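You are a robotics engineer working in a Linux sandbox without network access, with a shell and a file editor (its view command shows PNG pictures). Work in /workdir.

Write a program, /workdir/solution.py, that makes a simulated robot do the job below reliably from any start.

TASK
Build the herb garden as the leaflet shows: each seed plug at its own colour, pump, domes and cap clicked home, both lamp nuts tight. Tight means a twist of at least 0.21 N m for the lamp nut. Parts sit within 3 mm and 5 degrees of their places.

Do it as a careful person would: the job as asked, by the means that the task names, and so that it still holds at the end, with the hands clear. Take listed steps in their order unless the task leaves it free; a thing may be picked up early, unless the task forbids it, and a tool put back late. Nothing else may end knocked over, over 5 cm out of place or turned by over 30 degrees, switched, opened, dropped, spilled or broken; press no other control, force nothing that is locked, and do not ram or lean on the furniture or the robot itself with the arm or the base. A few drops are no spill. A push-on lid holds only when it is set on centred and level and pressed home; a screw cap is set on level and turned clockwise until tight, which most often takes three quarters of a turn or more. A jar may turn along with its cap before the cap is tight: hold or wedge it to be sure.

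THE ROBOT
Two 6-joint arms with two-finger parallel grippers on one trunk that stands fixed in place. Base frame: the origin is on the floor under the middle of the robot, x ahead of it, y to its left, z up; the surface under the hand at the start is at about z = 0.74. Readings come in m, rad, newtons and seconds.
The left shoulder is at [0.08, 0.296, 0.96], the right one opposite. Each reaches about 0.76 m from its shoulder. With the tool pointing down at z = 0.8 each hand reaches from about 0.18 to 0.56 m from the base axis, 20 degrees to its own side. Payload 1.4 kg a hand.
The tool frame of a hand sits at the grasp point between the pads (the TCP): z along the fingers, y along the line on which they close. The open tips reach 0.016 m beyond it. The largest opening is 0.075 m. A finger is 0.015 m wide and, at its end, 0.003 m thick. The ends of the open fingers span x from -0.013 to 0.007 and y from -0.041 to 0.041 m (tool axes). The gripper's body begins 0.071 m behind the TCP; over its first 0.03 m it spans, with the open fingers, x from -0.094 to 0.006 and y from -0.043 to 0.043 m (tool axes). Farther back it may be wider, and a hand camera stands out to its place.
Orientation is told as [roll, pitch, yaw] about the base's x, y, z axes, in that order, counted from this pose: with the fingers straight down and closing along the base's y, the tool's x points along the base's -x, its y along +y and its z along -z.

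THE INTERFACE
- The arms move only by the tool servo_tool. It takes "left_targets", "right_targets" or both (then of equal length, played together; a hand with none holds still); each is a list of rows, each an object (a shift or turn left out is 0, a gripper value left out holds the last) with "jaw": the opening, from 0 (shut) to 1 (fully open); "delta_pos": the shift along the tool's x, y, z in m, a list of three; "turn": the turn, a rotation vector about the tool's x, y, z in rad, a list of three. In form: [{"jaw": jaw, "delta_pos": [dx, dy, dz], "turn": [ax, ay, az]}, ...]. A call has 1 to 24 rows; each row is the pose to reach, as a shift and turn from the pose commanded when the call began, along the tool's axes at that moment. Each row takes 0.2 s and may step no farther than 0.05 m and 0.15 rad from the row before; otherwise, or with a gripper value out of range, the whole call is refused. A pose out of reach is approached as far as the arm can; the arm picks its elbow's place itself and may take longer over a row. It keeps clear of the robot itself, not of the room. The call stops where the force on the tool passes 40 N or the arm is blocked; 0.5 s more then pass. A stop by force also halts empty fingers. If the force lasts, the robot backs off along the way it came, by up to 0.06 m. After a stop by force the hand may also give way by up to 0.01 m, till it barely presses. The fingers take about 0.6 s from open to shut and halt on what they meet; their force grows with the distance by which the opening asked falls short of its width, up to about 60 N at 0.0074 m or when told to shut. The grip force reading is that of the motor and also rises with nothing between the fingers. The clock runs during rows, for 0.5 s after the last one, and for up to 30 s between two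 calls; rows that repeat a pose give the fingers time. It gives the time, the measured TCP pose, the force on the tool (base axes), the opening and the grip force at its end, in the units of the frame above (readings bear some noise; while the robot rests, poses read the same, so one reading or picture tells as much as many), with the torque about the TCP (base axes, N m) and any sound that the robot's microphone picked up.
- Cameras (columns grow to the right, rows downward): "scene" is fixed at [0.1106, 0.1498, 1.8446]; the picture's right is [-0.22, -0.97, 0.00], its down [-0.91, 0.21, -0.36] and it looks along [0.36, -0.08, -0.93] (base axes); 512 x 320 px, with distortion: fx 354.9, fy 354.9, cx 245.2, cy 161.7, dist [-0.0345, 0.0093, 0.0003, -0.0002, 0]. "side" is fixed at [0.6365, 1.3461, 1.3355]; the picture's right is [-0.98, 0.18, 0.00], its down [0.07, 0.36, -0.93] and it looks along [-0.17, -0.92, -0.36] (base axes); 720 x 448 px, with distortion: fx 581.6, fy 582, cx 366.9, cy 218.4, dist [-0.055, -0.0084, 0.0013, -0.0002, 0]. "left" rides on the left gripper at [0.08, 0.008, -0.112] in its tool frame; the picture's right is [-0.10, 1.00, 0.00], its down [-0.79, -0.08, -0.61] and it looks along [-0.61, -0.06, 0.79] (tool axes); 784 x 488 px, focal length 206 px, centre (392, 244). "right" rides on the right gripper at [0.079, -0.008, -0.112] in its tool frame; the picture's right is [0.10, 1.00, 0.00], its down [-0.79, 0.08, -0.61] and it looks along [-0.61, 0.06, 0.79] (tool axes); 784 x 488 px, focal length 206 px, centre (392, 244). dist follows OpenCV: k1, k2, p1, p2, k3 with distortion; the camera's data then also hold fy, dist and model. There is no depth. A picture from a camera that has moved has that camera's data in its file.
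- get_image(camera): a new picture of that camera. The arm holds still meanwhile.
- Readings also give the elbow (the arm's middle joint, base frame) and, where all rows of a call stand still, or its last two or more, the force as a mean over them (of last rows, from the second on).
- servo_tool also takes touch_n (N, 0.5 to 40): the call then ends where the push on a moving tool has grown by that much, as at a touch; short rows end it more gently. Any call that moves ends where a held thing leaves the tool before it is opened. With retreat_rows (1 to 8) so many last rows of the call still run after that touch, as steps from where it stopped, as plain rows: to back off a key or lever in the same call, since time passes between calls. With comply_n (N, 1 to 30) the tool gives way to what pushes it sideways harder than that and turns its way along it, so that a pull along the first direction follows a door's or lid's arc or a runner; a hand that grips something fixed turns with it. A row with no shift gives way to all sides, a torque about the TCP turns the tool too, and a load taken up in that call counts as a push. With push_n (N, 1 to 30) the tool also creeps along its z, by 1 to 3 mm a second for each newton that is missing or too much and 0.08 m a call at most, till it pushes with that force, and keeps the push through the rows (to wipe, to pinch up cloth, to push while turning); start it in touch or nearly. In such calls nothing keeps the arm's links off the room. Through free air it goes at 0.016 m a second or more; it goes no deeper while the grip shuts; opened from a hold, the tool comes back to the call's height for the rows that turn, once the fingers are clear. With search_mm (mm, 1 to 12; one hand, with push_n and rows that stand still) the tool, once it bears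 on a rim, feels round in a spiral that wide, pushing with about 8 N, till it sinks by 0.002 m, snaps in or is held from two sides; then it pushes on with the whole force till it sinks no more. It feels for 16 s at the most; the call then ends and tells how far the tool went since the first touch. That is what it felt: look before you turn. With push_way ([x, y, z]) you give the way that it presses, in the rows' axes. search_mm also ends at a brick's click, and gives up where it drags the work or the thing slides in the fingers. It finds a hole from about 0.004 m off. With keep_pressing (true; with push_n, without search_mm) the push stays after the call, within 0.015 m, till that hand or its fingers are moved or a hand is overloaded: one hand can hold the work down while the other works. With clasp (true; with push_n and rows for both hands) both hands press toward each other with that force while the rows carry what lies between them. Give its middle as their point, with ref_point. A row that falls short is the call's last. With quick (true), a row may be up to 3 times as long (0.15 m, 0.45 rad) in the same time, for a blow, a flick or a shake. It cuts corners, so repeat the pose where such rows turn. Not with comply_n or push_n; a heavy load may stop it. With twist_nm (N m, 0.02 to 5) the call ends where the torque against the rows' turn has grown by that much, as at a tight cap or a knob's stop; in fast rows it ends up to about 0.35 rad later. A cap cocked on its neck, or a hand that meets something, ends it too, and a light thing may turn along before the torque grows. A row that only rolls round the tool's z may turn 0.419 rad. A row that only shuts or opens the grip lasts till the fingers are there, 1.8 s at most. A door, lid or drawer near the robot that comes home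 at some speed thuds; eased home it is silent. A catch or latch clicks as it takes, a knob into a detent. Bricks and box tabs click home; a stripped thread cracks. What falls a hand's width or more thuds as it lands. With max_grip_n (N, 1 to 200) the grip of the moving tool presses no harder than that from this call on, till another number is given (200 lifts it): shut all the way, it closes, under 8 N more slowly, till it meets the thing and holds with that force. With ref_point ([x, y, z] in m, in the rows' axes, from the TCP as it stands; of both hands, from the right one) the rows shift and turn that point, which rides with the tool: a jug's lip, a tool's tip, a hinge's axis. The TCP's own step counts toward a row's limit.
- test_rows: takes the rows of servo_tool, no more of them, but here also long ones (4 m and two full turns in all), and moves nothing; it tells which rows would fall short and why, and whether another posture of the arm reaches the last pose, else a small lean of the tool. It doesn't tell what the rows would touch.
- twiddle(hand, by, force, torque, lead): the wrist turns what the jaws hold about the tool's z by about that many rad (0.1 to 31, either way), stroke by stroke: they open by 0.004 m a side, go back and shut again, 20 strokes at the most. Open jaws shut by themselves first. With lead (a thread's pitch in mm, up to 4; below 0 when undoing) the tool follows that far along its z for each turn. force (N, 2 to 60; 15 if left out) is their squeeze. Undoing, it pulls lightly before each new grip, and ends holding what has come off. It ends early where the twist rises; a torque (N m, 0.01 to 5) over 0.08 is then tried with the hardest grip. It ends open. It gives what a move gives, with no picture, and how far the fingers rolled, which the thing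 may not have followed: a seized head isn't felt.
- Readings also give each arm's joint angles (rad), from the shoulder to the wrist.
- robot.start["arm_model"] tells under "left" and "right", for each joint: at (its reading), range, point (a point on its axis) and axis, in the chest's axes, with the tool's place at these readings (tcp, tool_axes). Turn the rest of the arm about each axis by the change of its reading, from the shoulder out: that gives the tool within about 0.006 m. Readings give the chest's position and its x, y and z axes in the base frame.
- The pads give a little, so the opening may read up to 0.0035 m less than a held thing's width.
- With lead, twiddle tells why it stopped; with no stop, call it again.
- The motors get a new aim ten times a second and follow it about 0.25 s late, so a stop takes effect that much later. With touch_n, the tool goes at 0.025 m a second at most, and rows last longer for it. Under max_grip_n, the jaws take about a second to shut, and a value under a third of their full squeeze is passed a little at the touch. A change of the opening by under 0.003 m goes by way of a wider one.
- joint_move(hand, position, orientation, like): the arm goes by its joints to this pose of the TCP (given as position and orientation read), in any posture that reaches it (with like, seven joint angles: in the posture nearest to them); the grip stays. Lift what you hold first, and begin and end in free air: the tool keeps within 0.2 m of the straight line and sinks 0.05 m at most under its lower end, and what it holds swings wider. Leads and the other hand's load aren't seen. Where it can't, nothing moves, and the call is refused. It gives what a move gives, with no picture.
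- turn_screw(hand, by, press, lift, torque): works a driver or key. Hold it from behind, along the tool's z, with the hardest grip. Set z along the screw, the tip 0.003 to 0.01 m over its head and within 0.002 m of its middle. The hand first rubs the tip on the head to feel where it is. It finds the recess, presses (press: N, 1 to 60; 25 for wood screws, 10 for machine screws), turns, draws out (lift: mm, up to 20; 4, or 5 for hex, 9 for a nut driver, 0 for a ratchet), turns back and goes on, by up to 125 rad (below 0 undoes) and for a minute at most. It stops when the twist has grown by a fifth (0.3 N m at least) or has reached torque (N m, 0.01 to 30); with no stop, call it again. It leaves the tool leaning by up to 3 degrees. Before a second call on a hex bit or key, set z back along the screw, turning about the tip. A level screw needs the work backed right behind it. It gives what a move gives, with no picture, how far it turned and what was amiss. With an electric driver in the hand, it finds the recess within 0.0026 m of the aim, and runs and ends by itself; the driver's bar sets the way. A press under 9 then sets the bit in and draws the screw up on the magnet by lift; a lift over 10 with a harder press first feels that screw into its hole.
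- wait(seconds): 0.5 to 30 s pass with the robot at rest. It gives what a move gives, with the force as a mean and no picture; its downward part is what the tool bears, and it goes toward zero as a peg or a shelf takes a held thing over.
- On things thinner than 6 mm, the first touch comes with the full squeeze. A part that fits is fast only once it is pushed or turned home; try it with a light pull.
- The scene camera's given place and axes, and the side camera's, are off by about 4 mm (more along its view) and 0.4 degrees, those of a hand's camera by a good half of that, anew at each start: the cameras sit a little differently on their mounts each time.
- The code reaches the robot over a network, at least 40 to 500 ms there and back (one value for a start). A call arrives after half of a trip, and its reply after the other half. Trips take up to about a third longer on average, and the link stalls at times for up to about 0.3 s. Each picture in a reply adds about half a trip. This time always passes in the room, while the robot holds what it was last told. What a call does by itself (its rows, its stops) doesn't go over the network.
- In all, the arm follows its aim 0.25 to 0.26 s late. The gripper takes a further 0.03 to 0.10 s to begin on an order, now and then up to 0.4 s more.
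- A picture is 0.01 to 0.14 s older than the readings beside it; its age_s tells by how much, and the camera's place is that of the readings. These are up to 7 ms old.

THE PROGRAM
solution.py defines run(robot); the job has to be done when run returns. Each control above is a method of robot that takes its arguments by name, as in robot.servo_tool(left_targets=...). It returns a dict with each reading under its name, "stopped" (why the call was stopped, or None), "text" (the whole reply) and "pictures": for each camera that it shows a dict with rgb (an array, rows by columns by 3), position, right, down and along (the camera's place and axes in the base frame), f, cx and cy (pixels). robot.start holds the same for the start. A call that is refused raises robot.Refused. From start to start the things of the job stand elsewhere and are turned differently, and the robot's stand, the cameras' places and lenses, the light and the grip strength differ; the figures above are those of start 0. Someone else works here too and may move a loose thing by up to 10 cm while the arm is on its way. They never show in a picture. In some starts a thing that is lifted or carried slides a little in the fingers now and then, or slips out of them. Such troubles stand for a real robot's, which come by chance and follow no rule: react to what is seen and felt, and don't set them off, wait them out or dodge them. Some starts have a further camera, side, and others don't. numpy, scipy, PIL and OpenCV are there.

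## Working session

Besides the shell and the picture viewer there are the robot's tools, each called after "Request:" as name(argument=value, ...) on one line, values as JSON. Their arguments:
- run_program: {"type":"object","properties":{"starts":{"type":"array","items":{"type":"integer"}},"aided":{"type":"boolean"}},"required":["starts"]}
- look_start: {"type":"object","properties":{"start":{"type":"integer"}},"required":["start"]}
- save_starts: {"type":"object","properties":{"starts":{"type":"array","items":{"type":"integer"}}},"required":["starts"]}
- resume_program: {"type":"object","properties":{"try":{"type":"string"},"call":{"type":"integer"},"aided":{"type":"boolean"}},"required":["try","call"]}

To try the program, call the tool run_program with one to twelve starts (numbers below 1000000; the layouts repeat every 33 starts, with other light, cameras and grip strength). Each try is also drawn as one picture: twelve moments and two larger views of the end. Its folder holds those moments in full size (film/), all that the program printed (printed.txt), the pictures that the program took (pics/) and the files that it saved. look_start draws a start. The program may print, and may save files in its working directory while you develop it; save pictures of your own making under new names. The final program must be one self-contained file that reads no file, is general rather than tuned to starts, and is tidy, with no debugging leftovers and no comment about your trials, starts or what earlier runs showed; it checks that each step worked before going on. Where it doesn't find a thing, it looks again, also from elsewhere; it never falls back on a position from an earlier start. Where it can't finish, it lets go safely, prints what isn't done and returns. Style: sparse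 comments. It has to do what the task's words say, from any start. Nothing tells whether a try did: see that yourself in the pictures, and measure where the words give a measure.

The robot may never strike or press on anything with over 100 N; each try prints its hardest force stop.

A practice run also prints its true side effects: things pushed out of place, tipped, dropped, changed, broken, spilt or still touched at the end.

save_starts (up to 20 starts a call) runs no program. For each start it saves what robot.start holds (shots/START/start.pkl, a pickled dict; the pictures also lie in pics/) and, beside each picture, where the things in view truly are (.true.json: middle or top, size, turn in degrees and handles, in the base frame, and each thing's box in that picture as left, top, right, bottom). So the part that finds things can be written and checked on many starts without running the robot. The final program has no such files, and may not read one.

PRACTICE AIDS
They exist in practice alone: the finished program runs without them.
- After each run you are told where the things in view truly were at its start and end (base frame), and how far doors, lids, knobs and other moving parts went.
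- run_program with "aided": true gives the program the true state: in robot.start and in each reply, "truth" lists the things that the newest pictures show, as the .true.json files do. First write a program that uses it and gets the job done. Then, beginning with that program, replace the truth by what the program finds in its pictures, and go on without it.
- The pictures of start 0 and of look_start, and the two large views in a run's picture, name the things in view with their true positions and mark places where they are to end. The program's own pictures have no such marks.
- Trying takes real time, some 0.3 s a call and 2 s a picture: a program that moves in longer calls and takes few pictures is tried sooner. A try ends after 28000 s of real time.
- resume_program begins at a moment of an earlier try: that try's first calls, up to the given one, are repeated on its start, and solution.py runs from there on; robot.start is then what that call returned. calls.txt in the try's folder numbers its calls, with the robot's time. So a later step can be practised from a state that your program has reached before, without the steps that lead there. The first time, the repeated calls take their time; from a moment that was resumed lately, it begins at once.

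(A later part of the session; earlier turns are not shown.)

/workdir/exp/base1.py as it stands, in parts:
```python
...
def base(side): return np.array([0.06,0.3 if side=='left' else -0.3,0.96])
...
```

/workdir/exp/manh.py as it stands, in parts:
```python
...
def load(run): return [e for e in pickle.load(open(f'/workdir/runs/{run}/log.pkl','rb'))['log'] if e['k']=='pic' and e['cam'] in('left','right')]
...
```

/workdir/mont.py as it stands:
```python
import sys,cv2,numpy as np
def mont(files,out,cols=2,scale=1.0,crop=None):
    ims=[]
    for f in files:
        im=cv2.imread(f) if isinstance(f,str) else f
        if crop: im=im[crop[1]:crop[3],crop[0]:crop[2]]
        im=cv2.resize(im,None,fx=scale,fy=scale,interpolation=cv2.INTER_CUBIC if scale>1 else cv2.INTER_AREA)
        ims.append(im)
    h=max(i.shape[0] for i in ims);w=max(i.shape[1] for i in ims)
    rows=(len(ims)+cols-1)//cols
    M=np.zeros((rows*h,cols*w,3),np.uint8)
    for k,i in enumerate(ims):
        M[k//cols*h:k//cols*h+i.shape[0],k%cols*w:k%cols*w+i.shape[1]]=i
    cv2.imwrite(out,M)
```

View /workdir/v/a.png

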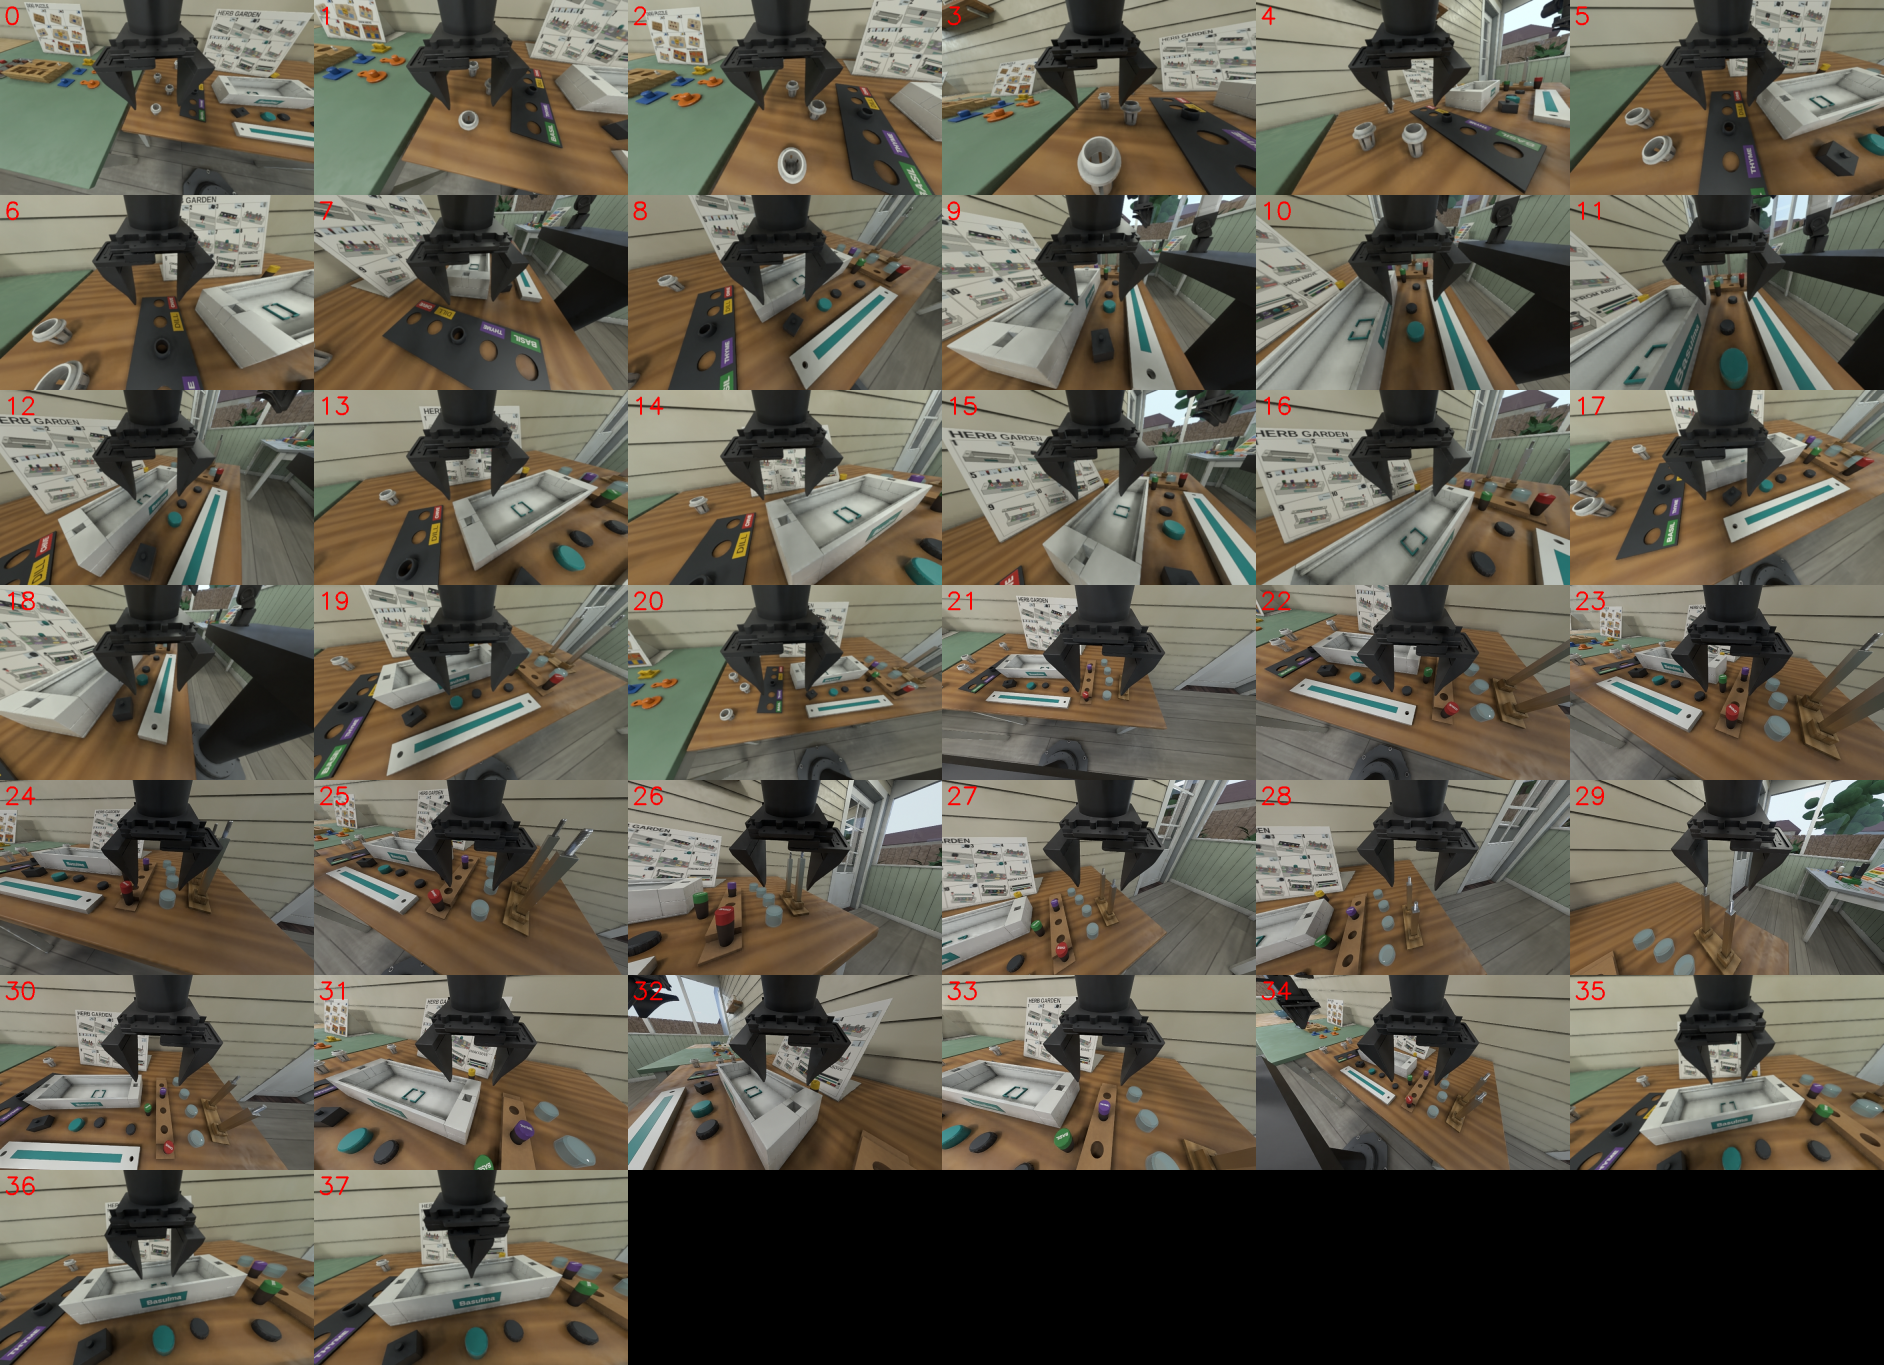

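```bash
cd /workdir/exp && sed -n 1,14p fitk.py && python fitk2.py x 006_start0 006_start4 006_start10 2>&1 | tail -30; python -c "
import pickle
d=pickle.load(open('../runs/006_start0/log.pkl','rb'));print(d['start'].keys());print(d['start']['arm_model']['left']);e=[e for e in d['log'] if e['k']=='pic'][0];print({k:v for k,v in e['pic'].items() if k!='rgb'});print([e for e in d['log'] if e['k']=='move'][3]['text'])"
```

```text
from manh import *
from scipy.optimize import least_squares
def frames(side,u):
    A=rz(u[0]);P=A@ry(u[1]+u[2]+u[3]-np.pi);R=P@rx(u[4])@rz(u[5])@DOWN
    b=base(side);s=b+A@[0.02,0,0];e=s+A@ry(u[1])@[0,0,0.264];w=e+A@ry(u[1]+u[2]-np.pi/2)@[0.245,0,0.06];W=w+P@[0,0,-0.074];p=W+R@[0.044,0,0.1663]
    return np.array([b,s,e,w,W,W]),np.array([[0,0,1],A[:,1],A[:,1],A[:,1],P[:,0],-R[:,2]]),p,R
def grav(side,u):
    P,A,p,R=frames(side,u)
    ms=[(1,1.47,(P[1]+P[2])/2),(2,0.98,(P[2]+P[3])/2),(3,0.47,P[4]+A[4]*0.05+(P[3]-P[4])*0.2),(4,0.4,P[4]),(5,0.55,P[4]+R@[0.005,0,0.08])]
    return np.array([sum(A[j]@np.cross(c-P[j],[0,0,-9.81*m]) for k,m,c in ms if k>=j) for j in range(6)])
if __name__=='__main__':
  for run in sys.argv[2:]:
    O,X=pickle.load(open(f'/workdir/runs/{run}/sfm.pkl','rb'))
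    O=[o for o in O if o['n']>140 and np.degrees(np.linalg.norm(logr(o['Rc']@o['Rm'].T)))<0.7]
48 48
006_start0 scale 0.014480378879537669
 off [-0.03  0.37 -0.37 -1.15  0.35  0.36] k [0.  0.3 0.6 2.2 1.2 0. ] bl [0.1  0.05 0.03 0.04 0.22 0.19] 
    cam [ 2.1  0.  -5.2 -8.3 -4.9 -0.1] base [-10.1   4.2  -1.8  -1.5 -12.   -0.5] gain [-0.1  2.7 -0.  -8.8 -5.4 -1.2]
 off [-0.21 -0.3   1.02  2.08  1.11  5.28] k [-0.   1.2 -1.5  4.4  1.4  0.3] bl [0.16 0.09 0.03 0.18 0.26 0.2 ] 
    cam [ 1.3 -0.3 -1.4 -2.5 -0.3 -0.8] base [  9.7   9.5  -4.9  -4.  -14.   -3.6] gain [ 2.3 -2.1  0.2 -1.8 -2.4 -0.9]
 rms mm [0.4063 0.47   0.3489] deg [0.0915 0.0837 0.1211]
 table [-0.0001  0.0001  0.748 ] 605
44 48
006_start4 scale -0.00048081226890988986
 off [-0.07  1.02  0.65  5.61 -0.55  2.74] k [-0.  -0.6 -1.4  6.1  2.6  0.1] bl [0.14 0.06 0.03 0.02 0.17 0.18] 
    cam [-1.3  0.7 -0.9 -3.9  0.3 -0.8] base [ 20.8   3.3  -4.5   3.1 -16.9  -1.2] gain [  0.4  10.6   0.8  -9.3 -10.5  -1.3]
 off [ 0.15 -0.19  0.75  1.54 -1.37 -0.85] k [ 0.   1.2 -0.1  6.7 -3.2  0.3] bl [0.1  0.13 0.04 0.18 0.19 0.19] 
    cam [-1.5  0.4 -0.3  1.6  0.5  0. ] base [  3.5  -1.6  -3.2  -0.2 -16.4   2.6] gain [  4.6   1.6   3.5   3.4 -10.5  -1.4]
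 rms mm [0.647  0.4555 0.4705] deg [0.0648 0.0875 0.1264]
 table [ 0.0001 -0.0099  0.7464] 839
51 51
006_start10 scale 0.006118300146261836
 off [-0.07 -0.27  1.09 -0.14 -0.3  -3.59] k [ 0.   1.3 -2.8  7.9  0.9  0.4] bl [ 0.08  0.05  0.01 -0.02  0.16  0.19] 
    cam [ 0.9  1.2 -1.  -4.1 -1.7 -0.1] base [  1.   -3.3  -2.3   1.1 -13.3  -1.2] gain [  0.7  -3.9  -1.5 -10.7  -4.3  -1.4]
 off [ 0.18  0.83 -0.96  1.9  -0.75 -2.56] k [ 0.  -0.1  3.   1.1 -2.6  0.1] bl [ 0.15  0.05 -0.    0.24  0.26  0.21] 
    cam [-0.   1.  -2.7 -2.   1.5 -0.3] base [  8.6  -3.1  -4.7  -1.1 -20.1   3.2] gain [-0.1  8.7 -0.9 -2.2 -5.2 -1.8]
 rms mm [0.4795 0.5916 0.4849] deg [0.0898 0.0746 0.1304]
 table [-0.0003 -0.0077  0.7489] 570
dict_keys(['stopped', 'text', 'time_s', 'left_position', 'left_orientation', 'left_contact_force', 'left_wrist_torque', 'left_width', 'left_gripper_force', 'left_joint angles', 'left_elbow', 'right_position', 'right_orientation', 'right_contact_force', 'right_wrist_torque', 'right_width', 'right_gripper_force', 'right_joint angles', 'right_elbow', 'chest position', 'chest axes', 'pictures', 'arm_model'])
{'at': [0.20682, 0.12985, 0.0, 1.69245, 1.31912, 1.57045, 0.20019], 'range': [[-2.58309, 3.01942], [-1.53589, 2.05949], [0.0, 0.0], [0.03491, 3.05433], [-1.53589, 1.53589], [0.03491, 3.10669], [-2.05949, 2.05949]], 'point': [[0.06, 0.3, -0.0409], [0.0796, 0.2959, 0.0], [0.0796, 0.2959, 0.0], [0.113, 0.2889, 0.2618], [0.3599, 0.2371, 0.2589], [0.3985, 0.229, 0.1849], [0.3599, 0.2371, 0.1496]], 'axis': [[0.0, 0.0, -1.0], [0.2053, 0.9787, 0.0], [0.0, 0.0, 0.0], [0.2053, 0.9787, 0.0], [0.2053, 0.9787, 0.0], [0.9787, -0.2053, 0.0001], [0.0, 0.0003, 1.0]], 'slides': [False, False, False, False, False, False, False], 'tcp': [0.3159, 0.2373, 0.0186], 'tool_axes': [[-1.0, 0.0066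, 0.0], [0.0066, 1.0, -0.0003], [0.0, -0.0003, -1.0]]}
{'position': array([0.4374, 0.3728, 0.9982]), 'right': array([-9.819e-01,  1.889e-01,  2.000e-04]), 'down': array([0.1263, 0.6553, 0.7447]), 'along': array([ 0.1406,  0.7313, -0.6674]), 'f': 206.5, 'cx': 392.0, 'cy': 244.0, 'age_s': 0.029}
time_s: 3.5
left_position: [0.3546, 0.2088, 0.9695]
left_orientation: [0.031, -0.148, -0.129]
left_contact_force: [-5.8, 1.0, -2.0]
left_wrist_torque: [-0.08, -0.04, -0.02]
left_width: 0.0749
left_gripper_force: 0.1
left_joint angles: [0.305, 0.173, 0.0, 1.663, 1.164, 1.627, 0.175]
left_elbow: [0.1211, 0.2817, 1.2205]
right_position: [0.2873, -0.4268, 0.9768]
right_orientation: [-0.002, 0.017, -0.012]
right_contact_force: [0.2, -0.3, 0.6]
right_wrist_torque: [0.01, -0.01, 0.03]
right_width: 0.075
right_gripper_force: 0.0
right_joint angles: [-0.435, 0.119, 0.0, 1.716, 1.323, 1.58, -0.422]
right_elbow: [0.1056, -0.3206, 1.2241]
left joints allow a turn about the tool's z of: [2.269, -1.92]
chest position: [0.0, -0.0001, 0.96]
chest axes: [[1.0, 0.0, 0.0], [0.0, 1.0, 0.0], [0.0, 0.0, 1.0]]
```

```bash
mkdir -p /workdir/src && cd /workdir/src && cat > 01_base.py <<'EOF'
"""Builds the herb garden with two soft arms, guided by their hand cameras."""
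import itertools
import os
import weakref
from collections import namedtuple

os.environ.setdefault('OPENBLAS_NUM_THREADS', '1')

import cv2
import numpy as np
from numpy.linalg import inv, norm

cv2.setNumThreads(1)


# ---------------------------------------------------------------- geometry

MM = 0.001
DEG = np.pi / 180
TABLE = 0.74
EX, EY, EZ = np.eye(3)
DOWN = np.diag([-1.0, 1.0, -1.0])


def unit(v):
    return v / (norm(v, axis=-1, keepdims=True) + 1e-12)


def cross(a, b):
    return a[..., (1, 2, 0)] * b[..., (2, 0, 1)] - a[..., (2, 0, 1)] * b[..., (1, 2, 0)]


def wrap(angle, period=2 * np.pi):
    return (angle + period / 2) % period - period / 2


def rot(vector):
    return cv2.Rodrigues(np.array(vector, float))[0]


def rotvec(R):
    v = np.array([R[2, 1] - R[1, 2], R[0, 2] - R[2, 0], R[1, 0] - R[0, 1]]) / 2
    c = (R[0, 0] + R[1, 1] + R[2, 2] - 1) / 2
    return unit(v) * np.arctan2(norm(v), c) if c > -0.9 else cv2.Rodrigues(R)[0].ravel()


def rx(angle):
    return rot((angle, 0, 0))


def ry(angle):
    return rot((0, angle, 0))


def rz(angle):
    return rot((0, 0, angle))


def pose(position=(0, 0, 0), R=None):
    T = np.eye(4)
    T[:3, 3] = position
    if R is not None:
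        T[:3, :3] = R
    return T


def small(twist):
    return pose(twist[:3], rot(twist[3:]))


def difference(A, B):
    """The shift and turn from pose A to pose B, in A's axes."""
    D = inv(A) @ B
    return np.r_[D[:3, 3], rotvec(D[:3, :3])]


def carry(T, points):
    return points @ T[:3, :3].T + T[:3, 3]


def raised(T, height):
    return pose(EZ * height) @ T


def yaw_of(T):
    return np.arctan2(T[1, 0] - T[0, 1], T[0, 0] + T[1, 1])


def tilt_of(T):
    return np.arccos(np.clip(T[2, 2], -1, 1))


def adjoint(T):
    A = np.zeros((6, 6))
    A[:3, :3] = A[3:, 3:] = T[:3, :3]
    A[:3, 3:] = cross(T[:3, 3], T[:3, :3].T).T
    return A


# ---------------------------------------------------------------- kinematics

SIDES = {'left': 1, 'right': -1}
UPPER_ARM, FOREARM, WRIST = 0.264, np.array([0.245, 0, 0.06]), 0.074
TCP = np.array([0.044, 0, 0.1663])
JOINT_LOW = np.array([-2.4, -1.45, 0.34, -1.51, -1.51, -2.03])
JOINT_HIGH = np.array([2.4, 2.0, 2.95, 1.51, 1.51, 2.03])


def shoulder(side):
    return pose((0.06, 0.3 * SIDES[side], 0.96))


def linkage(q):
    """Tool pose, joint points and joint axes, all from the shoulder."""
    A = rz(q[0])
    P = A @ ry(q[1] + q[2] + q[3] - np.pi)
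    R = P @ rx(q[4]) @ rz(q[5]) @ DOWN
    points = np.cumsum([np.zeros(3), 0.02 * A[:, 0], A @ ry(q[1])[:, 2] * UPPER_ARM,
                        A @ ry(q[1] + q[2] - np.pi / 2) @ FOREARM, -WRIST * P[:, 2], np.zeros(3)], axis=0)
    axes = np.array([EZ, A[:, 1], A[:, 1], A[:, 1], P[:, 0], -R[:, 2]])
    return pose(points[5] + R @ TCP, R), points, axes


def forward(q):
    return linkage(q)[0]


def inverse(T):
    """Joint angles for a tool pose from the shoulder, or None if it is too far."""
    w = T[:3, 3] - T[:3, :3] @ TCP
    azimuth = np.arctan2(w[1], w[0])
    M = rz(-azimuth) @ T[:3, :3] @ DOWN
    pitch = np.arctan2(M[0, 2], M[2, 2])
    x = np.hypot(w[0], w[1]) - 0.02 + WRIST * np.sin(pitch)
    z = w[2] + WRIST * np.cos(pitch)
    fore = np.hypot(FOREARM[0], FOREARM[2])
    c = (x * x + z * z - UPPER_ARM ** 2 - fore ** 2) / (2 * UPPER_ARM * fore)
    if abs(c) > 1:
        return None
    bend = np.arccos(c)
    lift = np.arctan2(x, z) - np.arctan2(fore * np.sin(bend), UPPER_ARM + fore * c)
    elbow = bend + np.arctan2(FOREARM[2], FOREARM[0])
    return np.array([azimuth, lift, elbow, pitch + np.pi - lift - elbow,
                     -np.arcsin(M[1, 2]), np.arctan2(M[1, 0], M[1, 1])])


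def joint_margin(q):
    return -1.0 if q is None else min((q - JOINT_LOW).min(), (JOINT_HIGH - q).min())
EOF
cat > 02_belief.py <<'EOF'
# ---------------------------------------------------------------- estimation

class Belief:
    """One Gaussian over the arms' errors, the camera mounts and the poses of all things."""

    SLOTS = 80

    def __init__(self):
        self.size = 6 * self.SLOTS
        self.P = np.zeros((self.size, self.size))
        self.blocks = weakref.WeakValueDictionary()

    def enrol(self, block):
        slot = next(k for k in range(self.SLOTS) if k not in self.blocks)
        self.blocks[slot] = block
        return slice(6 * slot, 6 * slot + 6)

    def shift(self, step):
        for block in self.blocks.values():
            block.nudge(step[block.at])

    def spread(self, J):
        used = J.any(axis=0)
        return J[:, used] @ self.P[np.ix_(used, used)] @ J[:, used].T

    def gain(self, J, information):
        PJ = self.P @ J.T
        return PJ @ inv(np.eye(len(J)) + information @ J @ PJ), PJ

    def update(self, J, information, pull):
        """Takes in a measurement of J @ state, given in information form."""
        K, PJ = self.gain(J, information)
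        change = K @ information @ PJ.T
        self.P -= (change + change.T) / 2
        self.shift(K @ pull)

    def derive(self, block, F, sigma):
        """Makes a block's error F @ state plus fresh noise."""
        rows = F @ self.P
        own = rows @ F.T + np.diag(np.square(sigma) * np.ones(6))
        self.P[block.at] = rows
        self.P[:, block.at] = rows.T
        self.P[block.at, block.at] = own


class Block:
    """Six uncertain numbers."""

    def __init__(self, belief, sigma, value=(0,) * 6):
        self.belief = belief
        self.at = belief.enrol(self)
        self.value = np.array(value, float)
        self.forget(sigma)

    def forget(self, sigma):
        P = self.belief.P
        P[self.at] = P[:, self.at] = 0
        P[self.at, self.at] = np.diag(np.square(sigma) * np.ones(6))

    def nudge(self, step):
        self.value += step


class Frame(Block):
    """An uncertain pose on a parent frame, or in the room."""

    def __init__(self, belief, T, sigma, parent=None):
        super().__init__(belief, sigma)
        self.local, self.parent = T, parent

    def nudge(self, step):
        self.local = self.local @ small(step)

    @property
    def T(self):
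        return self.parent.T @ self.local if self.parent else self.local

    def jacobian(self, parent=None):
        """How the state moves this frame, as a twist in the room's axes."""
        parent = parent or self.parent
        J = parent.jacobian() if parent else np.zeros((6, self.belief.size))
        J[:, self.at] += adjoint(parent.T @ self.local if parent else self.local)
        return J

    def attach(self, parent):
        T = self.T
        F = adjoint(inv(T)) @ (self.jacobian() - (parent.jacobian() if parent else 0))
        self.belief.derive(self, F, 0)
        self.parent, self.local = parent, inv(parent.T) @ T if parent else T

    def loosen(self, sigma, axes=None):
        """Adds doubt, in the frame's own axes or those of another pose."""
        A = np.eye(6) if axes is None else adjoint(inv(self.T) @ axes)
        self.belief.P[self.at, self.at] += A * np.square(sigma) @ A.T


def doubt(shift, turn):
    """Standard deviations of a pose from millimetres and degrees."""
    return np.r_[np.ones(3) * shift * MM, np.ones(3) * turn * DEG]


class ArmModel:
    """How an arm's true pose differs from what its motors read."""

    MIDDLE = np.array([0, 0.4, 1.4, 1.0, 0, 0])
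    BACKLASH = np.array([0.13, 0.07, 0.02, 0.1, 0.2, 0.19]) * DEG
    PLAY = np.array([0.06, 0.06, 0.06, 0.12, 0.12, 0.12]) * DEG
    MASSES = np.triu(np.tile([0, 1.47, 0.98, 0.47, 0.4, 0.55], (6, 1)))

    def __init__(self, belief, side):
        self.belief = belief
        self.base = Frame(belief, shoulder(side) @ pose((0.004, 0, -0.006), ry(-0.012)), doubt(7, 0.35))
        self.offset = Block(belief, np.array([0.5, 1.2, 1.2, 3.5, 2.5, 3.5]) * DEG)
        self.gain = Block(belief, [0.003, 0.006, 0.004, 0.006, 0.006, 0.003], [0, 0, 0, -0.004, -0.005, 0])
        self.sag = Block(belief, [0, 0.001, 0.002, 0.004, 0.004, 0], [0, 0.0005, 0, 0.004, 0, 0])

    def weight(self, q):
        T, points, axes = linkage(q)
        centres = np.array([points[0], points[1:3].mean(0), points[2:4].mean(0), points[4] + 0.05 * axes[4],
                            points[4], points[4] + 0.08 * T[:3, 2]])
        moments = self.MASSES @ centres - self.MASSES.sum(1)[:, None] * points
        return (axes * cross(moments, -9.81 * EZ)).sum(1)

    def error(self, q):
        return self.offset.value + self.gain.value * (q - self.MIDDLE) + self.sag.value * self.weight(q)


class Posture(Block):
    """An arm at one set of readings, with the play that its joints have there."""

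    def __init__(self, model, q, drive, before=None):
        super().__init__(model.belief, model.PLAY)
        self.model, self.q = model, q
        self.lag = model.BACKLASH * drive
        self.factors = ((model.offset, 1), (model.gain, q - model.MIDDLE), (model.sag, model.weight(q)))
        if before:
            kept = 0.97 * np.exp(-norm(q - before.q))
            F = np.zeros((6, self.belief.size))
            F[:, before.at] = kept * np.eye(6)
            self.belief.derive(self, F, model.PLAY * np.sqrt(1 - kept ** 2))
            self.value = kept * before.value

    @property
    def angles(self):
        return self.q + self.value - self.lag + sum(block.value * factor for block, factor in self.factors)

    @property
    def T(self):
        return self.model.base.T @ forward(self.angles)

    def jacobian(self):
        _, points, axes = linkage(self.angles)
        columns = adjoint(self.model.base.T) @ np.c_[cross(points, axes), axes].T
        J = self.model.base.jacobian()
        J[:, self.at] = columns
        for block, factor in self.factors:
            J[:, block.at] = columns * factor
        return J
EOF
cd .. && python -c "
import pickle,sys,cv2
from mont import mont
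O,X=pickle.load(open('runs/008_start10/sfm.pkl','rb'))
import numpy as np
def g(i): return cv2.rotate((255*(O[i]['rgb'][170:488,220:570,::-1]/255.)**0.55).astype(np.uint8),cv2.ROTATE_180)
mont([g(35),g(36),g(37),g(29)],'v/a.png',2,2.6)
print([O[i]['w'] for i in (35,36,37)])
"
```

```text
[0.0526, 0.0526, 0.0001]
```

View /workdir/v/a.png

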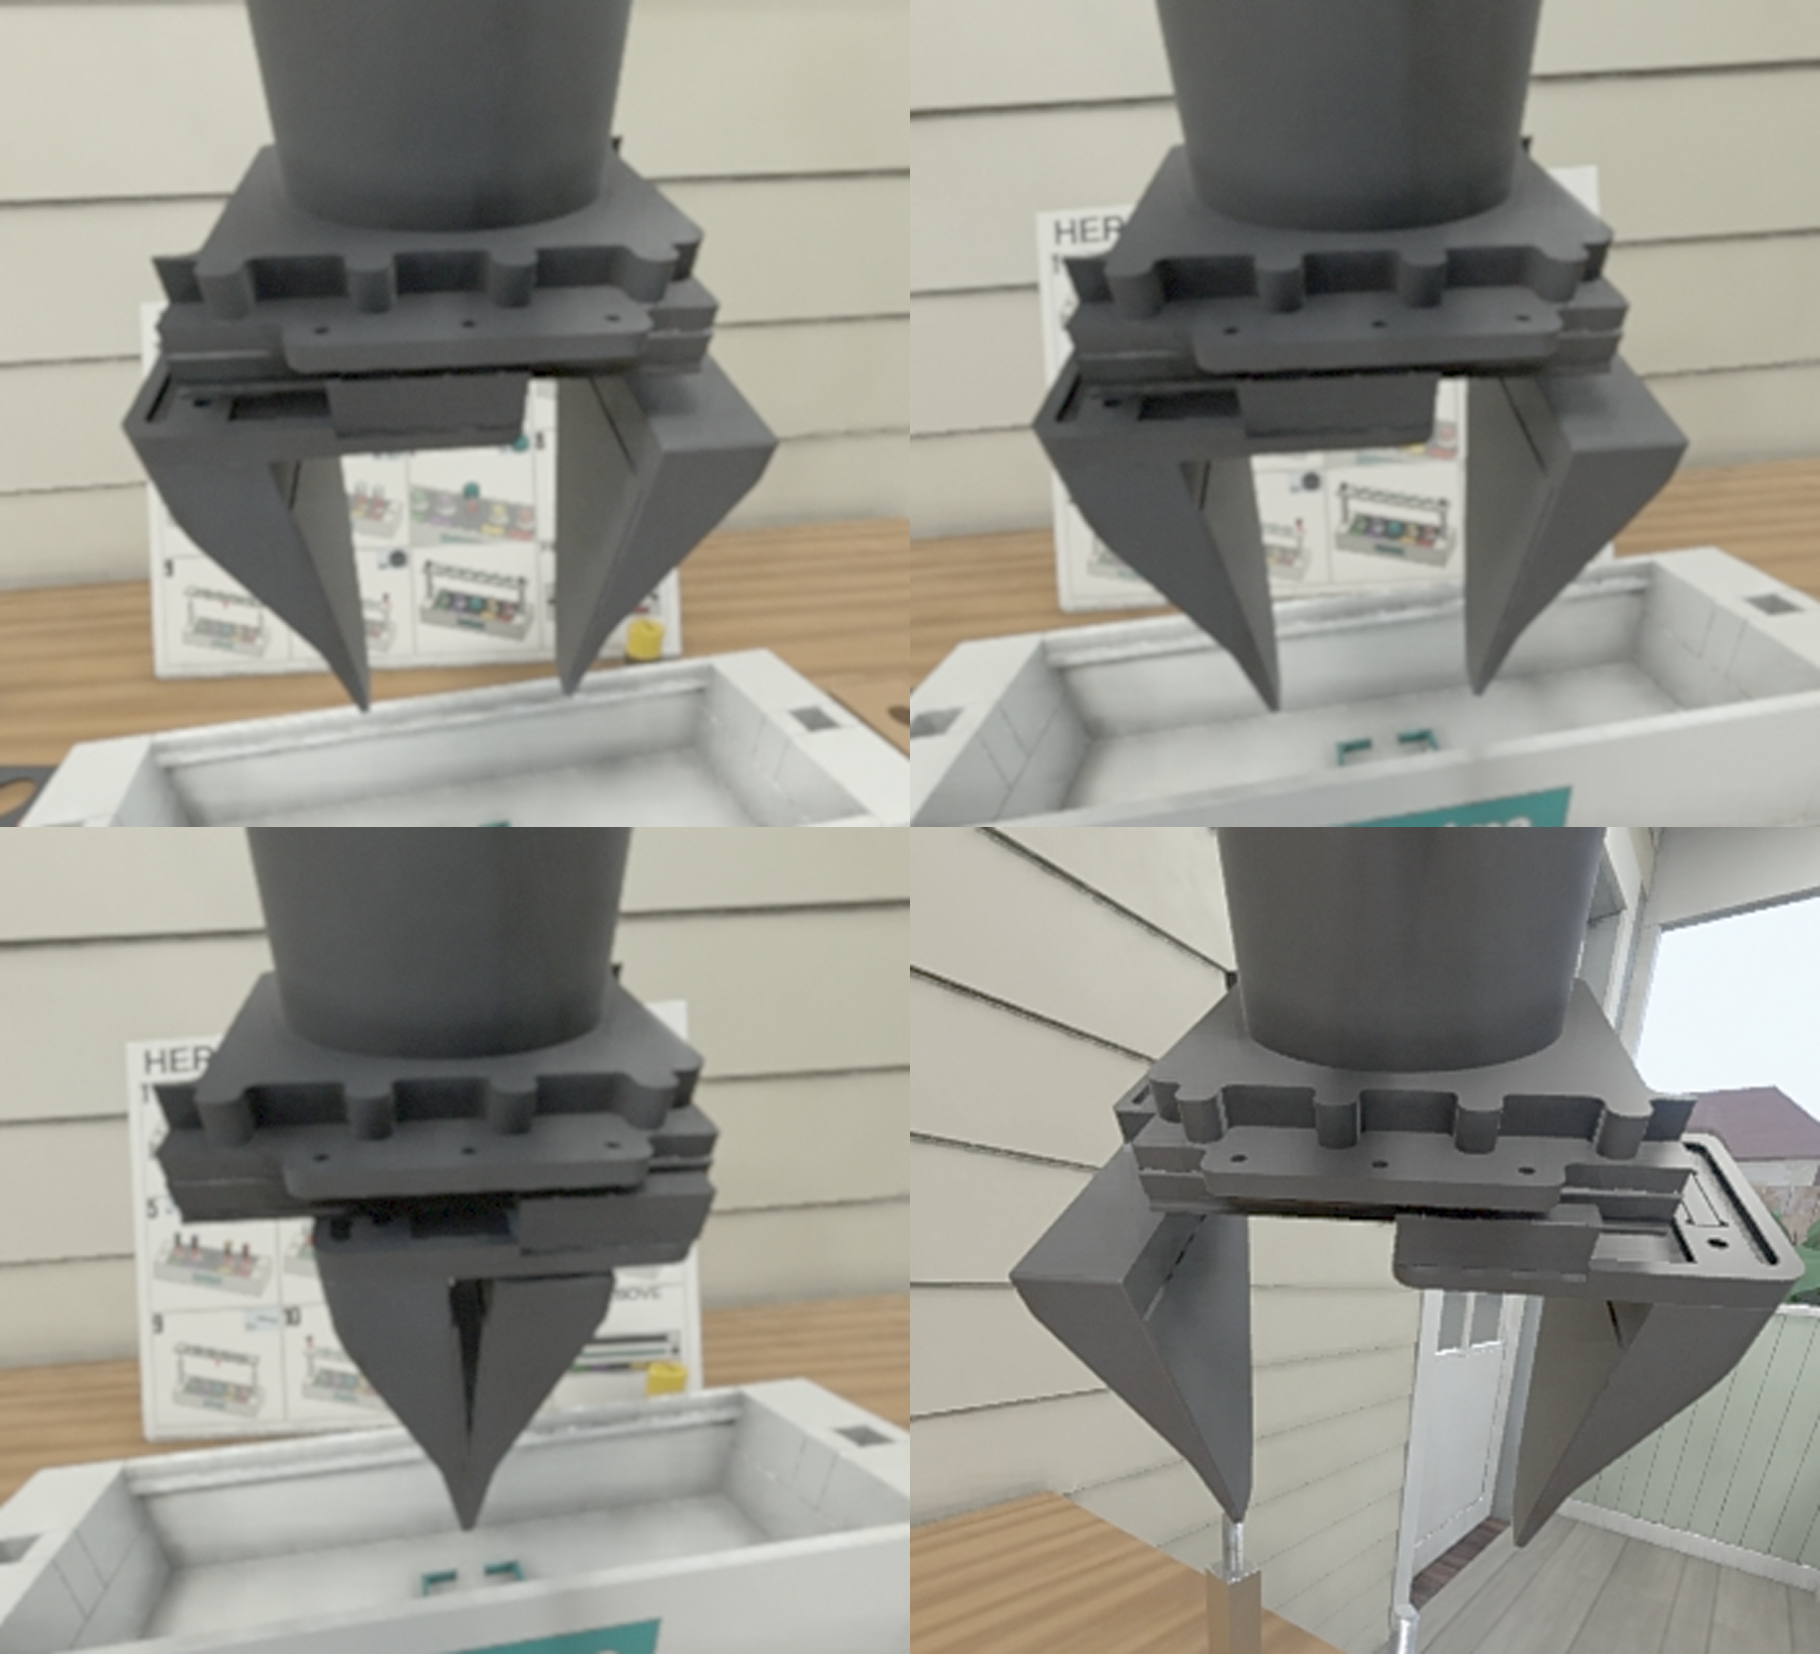

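```bash
cd /workdir/src && cat > 03_solids.py <<'EOF'
# ---------------------------------------------------------------- shapes

def line(a, b):
    """Edge samples, each a point and the stretch of edge that it stands for."""
    n = int(np.clip(norm(b - a) / (1.5 * MM), 1, 60))
    return np.c_[a + np.outer((np.arange(n) + 0.5) / n, b - a), np.tile((b - a) / n, (n, 1))]


class Polytope:
    """The convex hull of some corners."""

    def __init__(self, corners):
        self.corners = np.array(corners, float) * MM
        self.planes = np.unique(ConvexHull(self.corners).equations.round(7), axis=0)
        on = np.abs(self.corners @ self.planes[:, :3].T + self.planes[:, 3]) < 1e-6
        pairs = np.argwhere(np.triu(on.astype(int) @ on.T, 1) >= 2)
        self.samples = np.vstack([line(*self.corners[pair]) for pair in pairs])

    def edges(self, eye):
        return self.samples

    def span(self, eye, rays):
        """Where rays enter and leave, and how far the faces there look up."""
        slope = self.planes[:, :3] @ rays.T + 1e-15
        t = -(self.planes[:, :3] @ eye + self.planes[:, 3])[:, None] / slope
        enter, leave = np.where(slope < 0, t, -9), np.where(slope > 0, t, 9)
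        return enter.max(0), leave.min(0), self.planes[enter.argmax(0), 2], self.planes[leave.argmin(0), 2]

    def distance(self, points):
        return (self.planes[:, :3] @ points.T + self.planes[:, 3:]).max(0)


class Round:
    """An upright cylinder or cone."""

    def __init__(self, low, high, width, top_width=None, x=0):
        self.z = np.array([low, high]) * MM
        self.r = np.array([width, top_width or width]) * MM / 2
        self.centre = EX * x * MM
        self.flare = (self.r[1] - self.r[0]) / (self.z[1] - self.z[0])
        n = int(np.clip(self.r.max() * 4000, 16, 80))
        turn = np.arange(n) * 2 * np.pi / n
        out = np.c_[np.cos(turn), np.sin(turn), 0 * turn]
        self.samples = np.vstack([np.c_[self.centre + r * out + z * EZ, cross(EZ, out) * r * turn[1]]
                                  for r, z in zip(self.r, self.z)])
        self.corners = self.samples[:, :3]

    def edges(self, eye):
        x, y, z = eye - self.centre
        c = (self.r[0] + self.flare * (z - self.z[0])) / (np.hypot(x, y) + 1e-9)
        limbs = []
        for turn in np.arctan2(y, x) + np.arccos(c) * np.array([-1, 1]) if abs(c) < 1 else ():
            limbs.append(line(*(self.centre + np.c_[self.r * np.cos(turn), self.r * np.sin(turn), self.z])))
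        return np.vstack([self.samples] + limbs)

    def span(self, eye, rays):
        x, y, z = eye - self.centre
        dx, dy, dz = rays.T + 1e-15
        radius, growth = self.r[0] + self.flare * (z - self.z[0]), self.flare * dz
        a, b = dx * dx + dy * dy - growth ** 2, x * dx + y * dy - radius * growth
        root = np.sqrt(np.maximum(b * b - a * (x * x + y * y - radius ** 2), 0))
        enter = np.where((a < 0) & (growth < 0), -9, (-b - root) / a)
        leave = np.where((a < 0) & (growth > 0), 9, (-b + root) / a)
        ends = (self.z[:, None] - z) / dz
        first, last, side = ends.min(0), ends.max(0), -self.flare / np.hypot(1, self.flare)
        return (np.maximum(enter, first), np.minimum(leave, last),
                np.where(first > enter, -np.sign(dz), side), np.where(last < leave, np.sign(dz), side))

    def distance(self, points):
        x, y, z = (points - self.centre).T
        side = (np.hypot(x, y) - self.r[0] - self.flare * (z - self.z[0])) / np.hypot(1, self.flare)
        return np.maximum(side, np.maximum(self.z[0] - z, z - self.z[1]))


def box(length, width, low, high, x=0, y=0):
    return Polytope(list(itertools.product((x - length / 2, x + length / 2),
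                                           (y - width / 2, y + width / 2), (low, high))))


Solid = namedtuple('Solid', 'colour body pockets', defaults=[()])


class Shape:
    """Coloured convex solids with pockets cut into them."""

    def __init__(self, *solids):
        self.solids = solids
        self.pieces = list(dict.fromkeys(p for s in solids for p in (s.body, *s.pockets)))
        corners = np.vstack([s.body.corners for s in solids])
        self.low, self.high = corners.min(0), corners.max(0)
        self.centre = (self.low + self.high) / 2
        self.radius = norm(corners - self.centre, axis=1).max()

    def edges(self, eye):
        return np.vstack([piece.edges(eye) for piece in self.pieces])

    def cast(self, eye, rays):
        """Depth and shaded colour of what each ray meets."""
        depth, colour = np.full(len(rays), 9.0), np.zeros((len(rays), 3))
        spans = {piece: piece.span(eye, rays) for piece in self.pieces}
        for solid in self.solids:
            t, end, up, _ = spans[solid.body]
            for pocket in solid.pockets:
                enter, leave, _, floor = spans[pocket]
                within = (enter < t + 1e-6) & (t < leave)
                t, up = np.where(within, leave, t), np.where(within, -floor, up)
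            hit = (t > 0) & (t < end - 1e-6) & (t < depth)
            depth[hit] = t[hit]
            colour[hit] = np.outer(0.8 + 0.2 * up[hit], solid.colour)
        return depth, colour

    def distance(self, points):
        known = {piece: piece.distance(points) for piece in self.pieces}
        return np.min([np.max([known[s.body]] + [-known[p] for p in s.pockets], axis=0)
                       for s in self.solids], axis=0)
EOF
sed -i 's/^from numpy.linalg import inv, norm/from numpy.linalg import inv, norm\nfrom scipy.spatial import ConvexHull/' 01_base.py
cat > /tmp/sv.py <<'EOF'
exec(open('/workdir/src/01_base.py').read())
np.set_printoptions(precision=2,suppress=True)
for x,y,z,yaw,lean,roll in [(0.35,0.30,1.08,0,12,0),(0.37,0.52,1.02,10,15,-10),(0.53,0.46,1.04,-25,28,15),(0.55,0.20,1.04,20,25,-25),(0.47,0.0,1.02,-75,20,20),(0.37,0.08,1.0,-5,12,0),(0.42,0.32,1.01,0,22,0)]:
    T=pose((x,y,z),rz(yaw*DEG)@ry(-lean*DEG)@rx(roll*DEG)@DOWN);q=inverse(inv(shoulder('left'))@T);print(q,joint_margin(q),carry(T,np.array([0.08,0,-0.112])))
EOF
python /tmp/sv.py
```

```text
[ 0.    0.12  1.27  1.54 -0.    0.  ] -0.028356067666551743 [0.25 0.3  1.17]
[ 0.68  0.47  1.07  1.46 -0.28 -0.51] 0.05221757982177233 [0.26 0.52 1.11]
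[ 0.32  0.58  0.88  1.14 -0.12 -0.65] 0.3705110571875456 [0.41 0.49 1.1 ]
[-0.09  0.58  0.92  1.07 -0.22  0.41] 0.43933706864293653 [0.43 0.21 1.1 ]
[-0.71  0.72  0.73  1.21  0.1  -0.56] 0.2954272448430133 [0.4  0.1  1.09]
[-0.61  0.41  1.23  1.32  0.1   0.51] 0.19245323408126147 [0.27 0.09 1.09]
[ 0.06  0.16  1.54  1.06 -0.02 -0.05] 0.4496298607861082 [0.3  0.32 1.08]
```

```bash
cd /workdir && df -h . /tmp | cat; du -sh runs/*; ls runs/011_start17 runs/008_start10/pics | head -30; python -c "
import pickle,cv2,numpy as np,glob
d=pickle.load(open('runs/008_start10/log.pkl','rb'));e=[e for e in d['log'] if e['k']=='pic']
f=sorted(glob.glob('runs/008_start10/pics/*.png'));print(len(f),len(e),f[-1]);print(np.abs(cv2.imread(f[-1])[...,::-1].astype(int)-e[-1]['pic']['rgb']).max())"; head -5 runs/011_start17/calls.txt
```

```text
Filesystem      Size  Used Avail Use% Mounted on
/dev/vda        252G  2.3G   79G   3% /
/dev/vda        252G  2.3G   79G   3% /
1.6M	runs/003_start4
9.5M	runs/004_start0
9.2M	runs/005_start0
9.2M	runs/005_start10
9.3M	runs/005_start4
153M	runs/006_start0
151M	runs/006_start10
152M	runs/006_start4
168M	runs/008_start10
13M	runs/009_start10
12M	runs/010_start17
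9.9M	runs/011_start17
runs/008_start10/pics:
000_left.json
000_left.png
000_right.json
000_right.png
000_scene.json
000_scene.png
000_side.json
000_side.png
002_left.json
002_left.png
004_left.json
004_left.png
006_left.json
006_left.png
009_left.json
009_left.png
011_left.json
011_left.png
013_left.json
013_left.png
016_left.json
016_left.png
018_left.json
018_left.png
021_left.json
021_left.png
023_left.json
023_left.png
025_left.json
42 38 runs/008_start10/pics/106_left.png
0
1 1.6 s servo_tool
2 4.0 s servo_tool
3 5.6 s servo_tool
4 7.7 s servo_tool
5 9.7 s servo_tool
```

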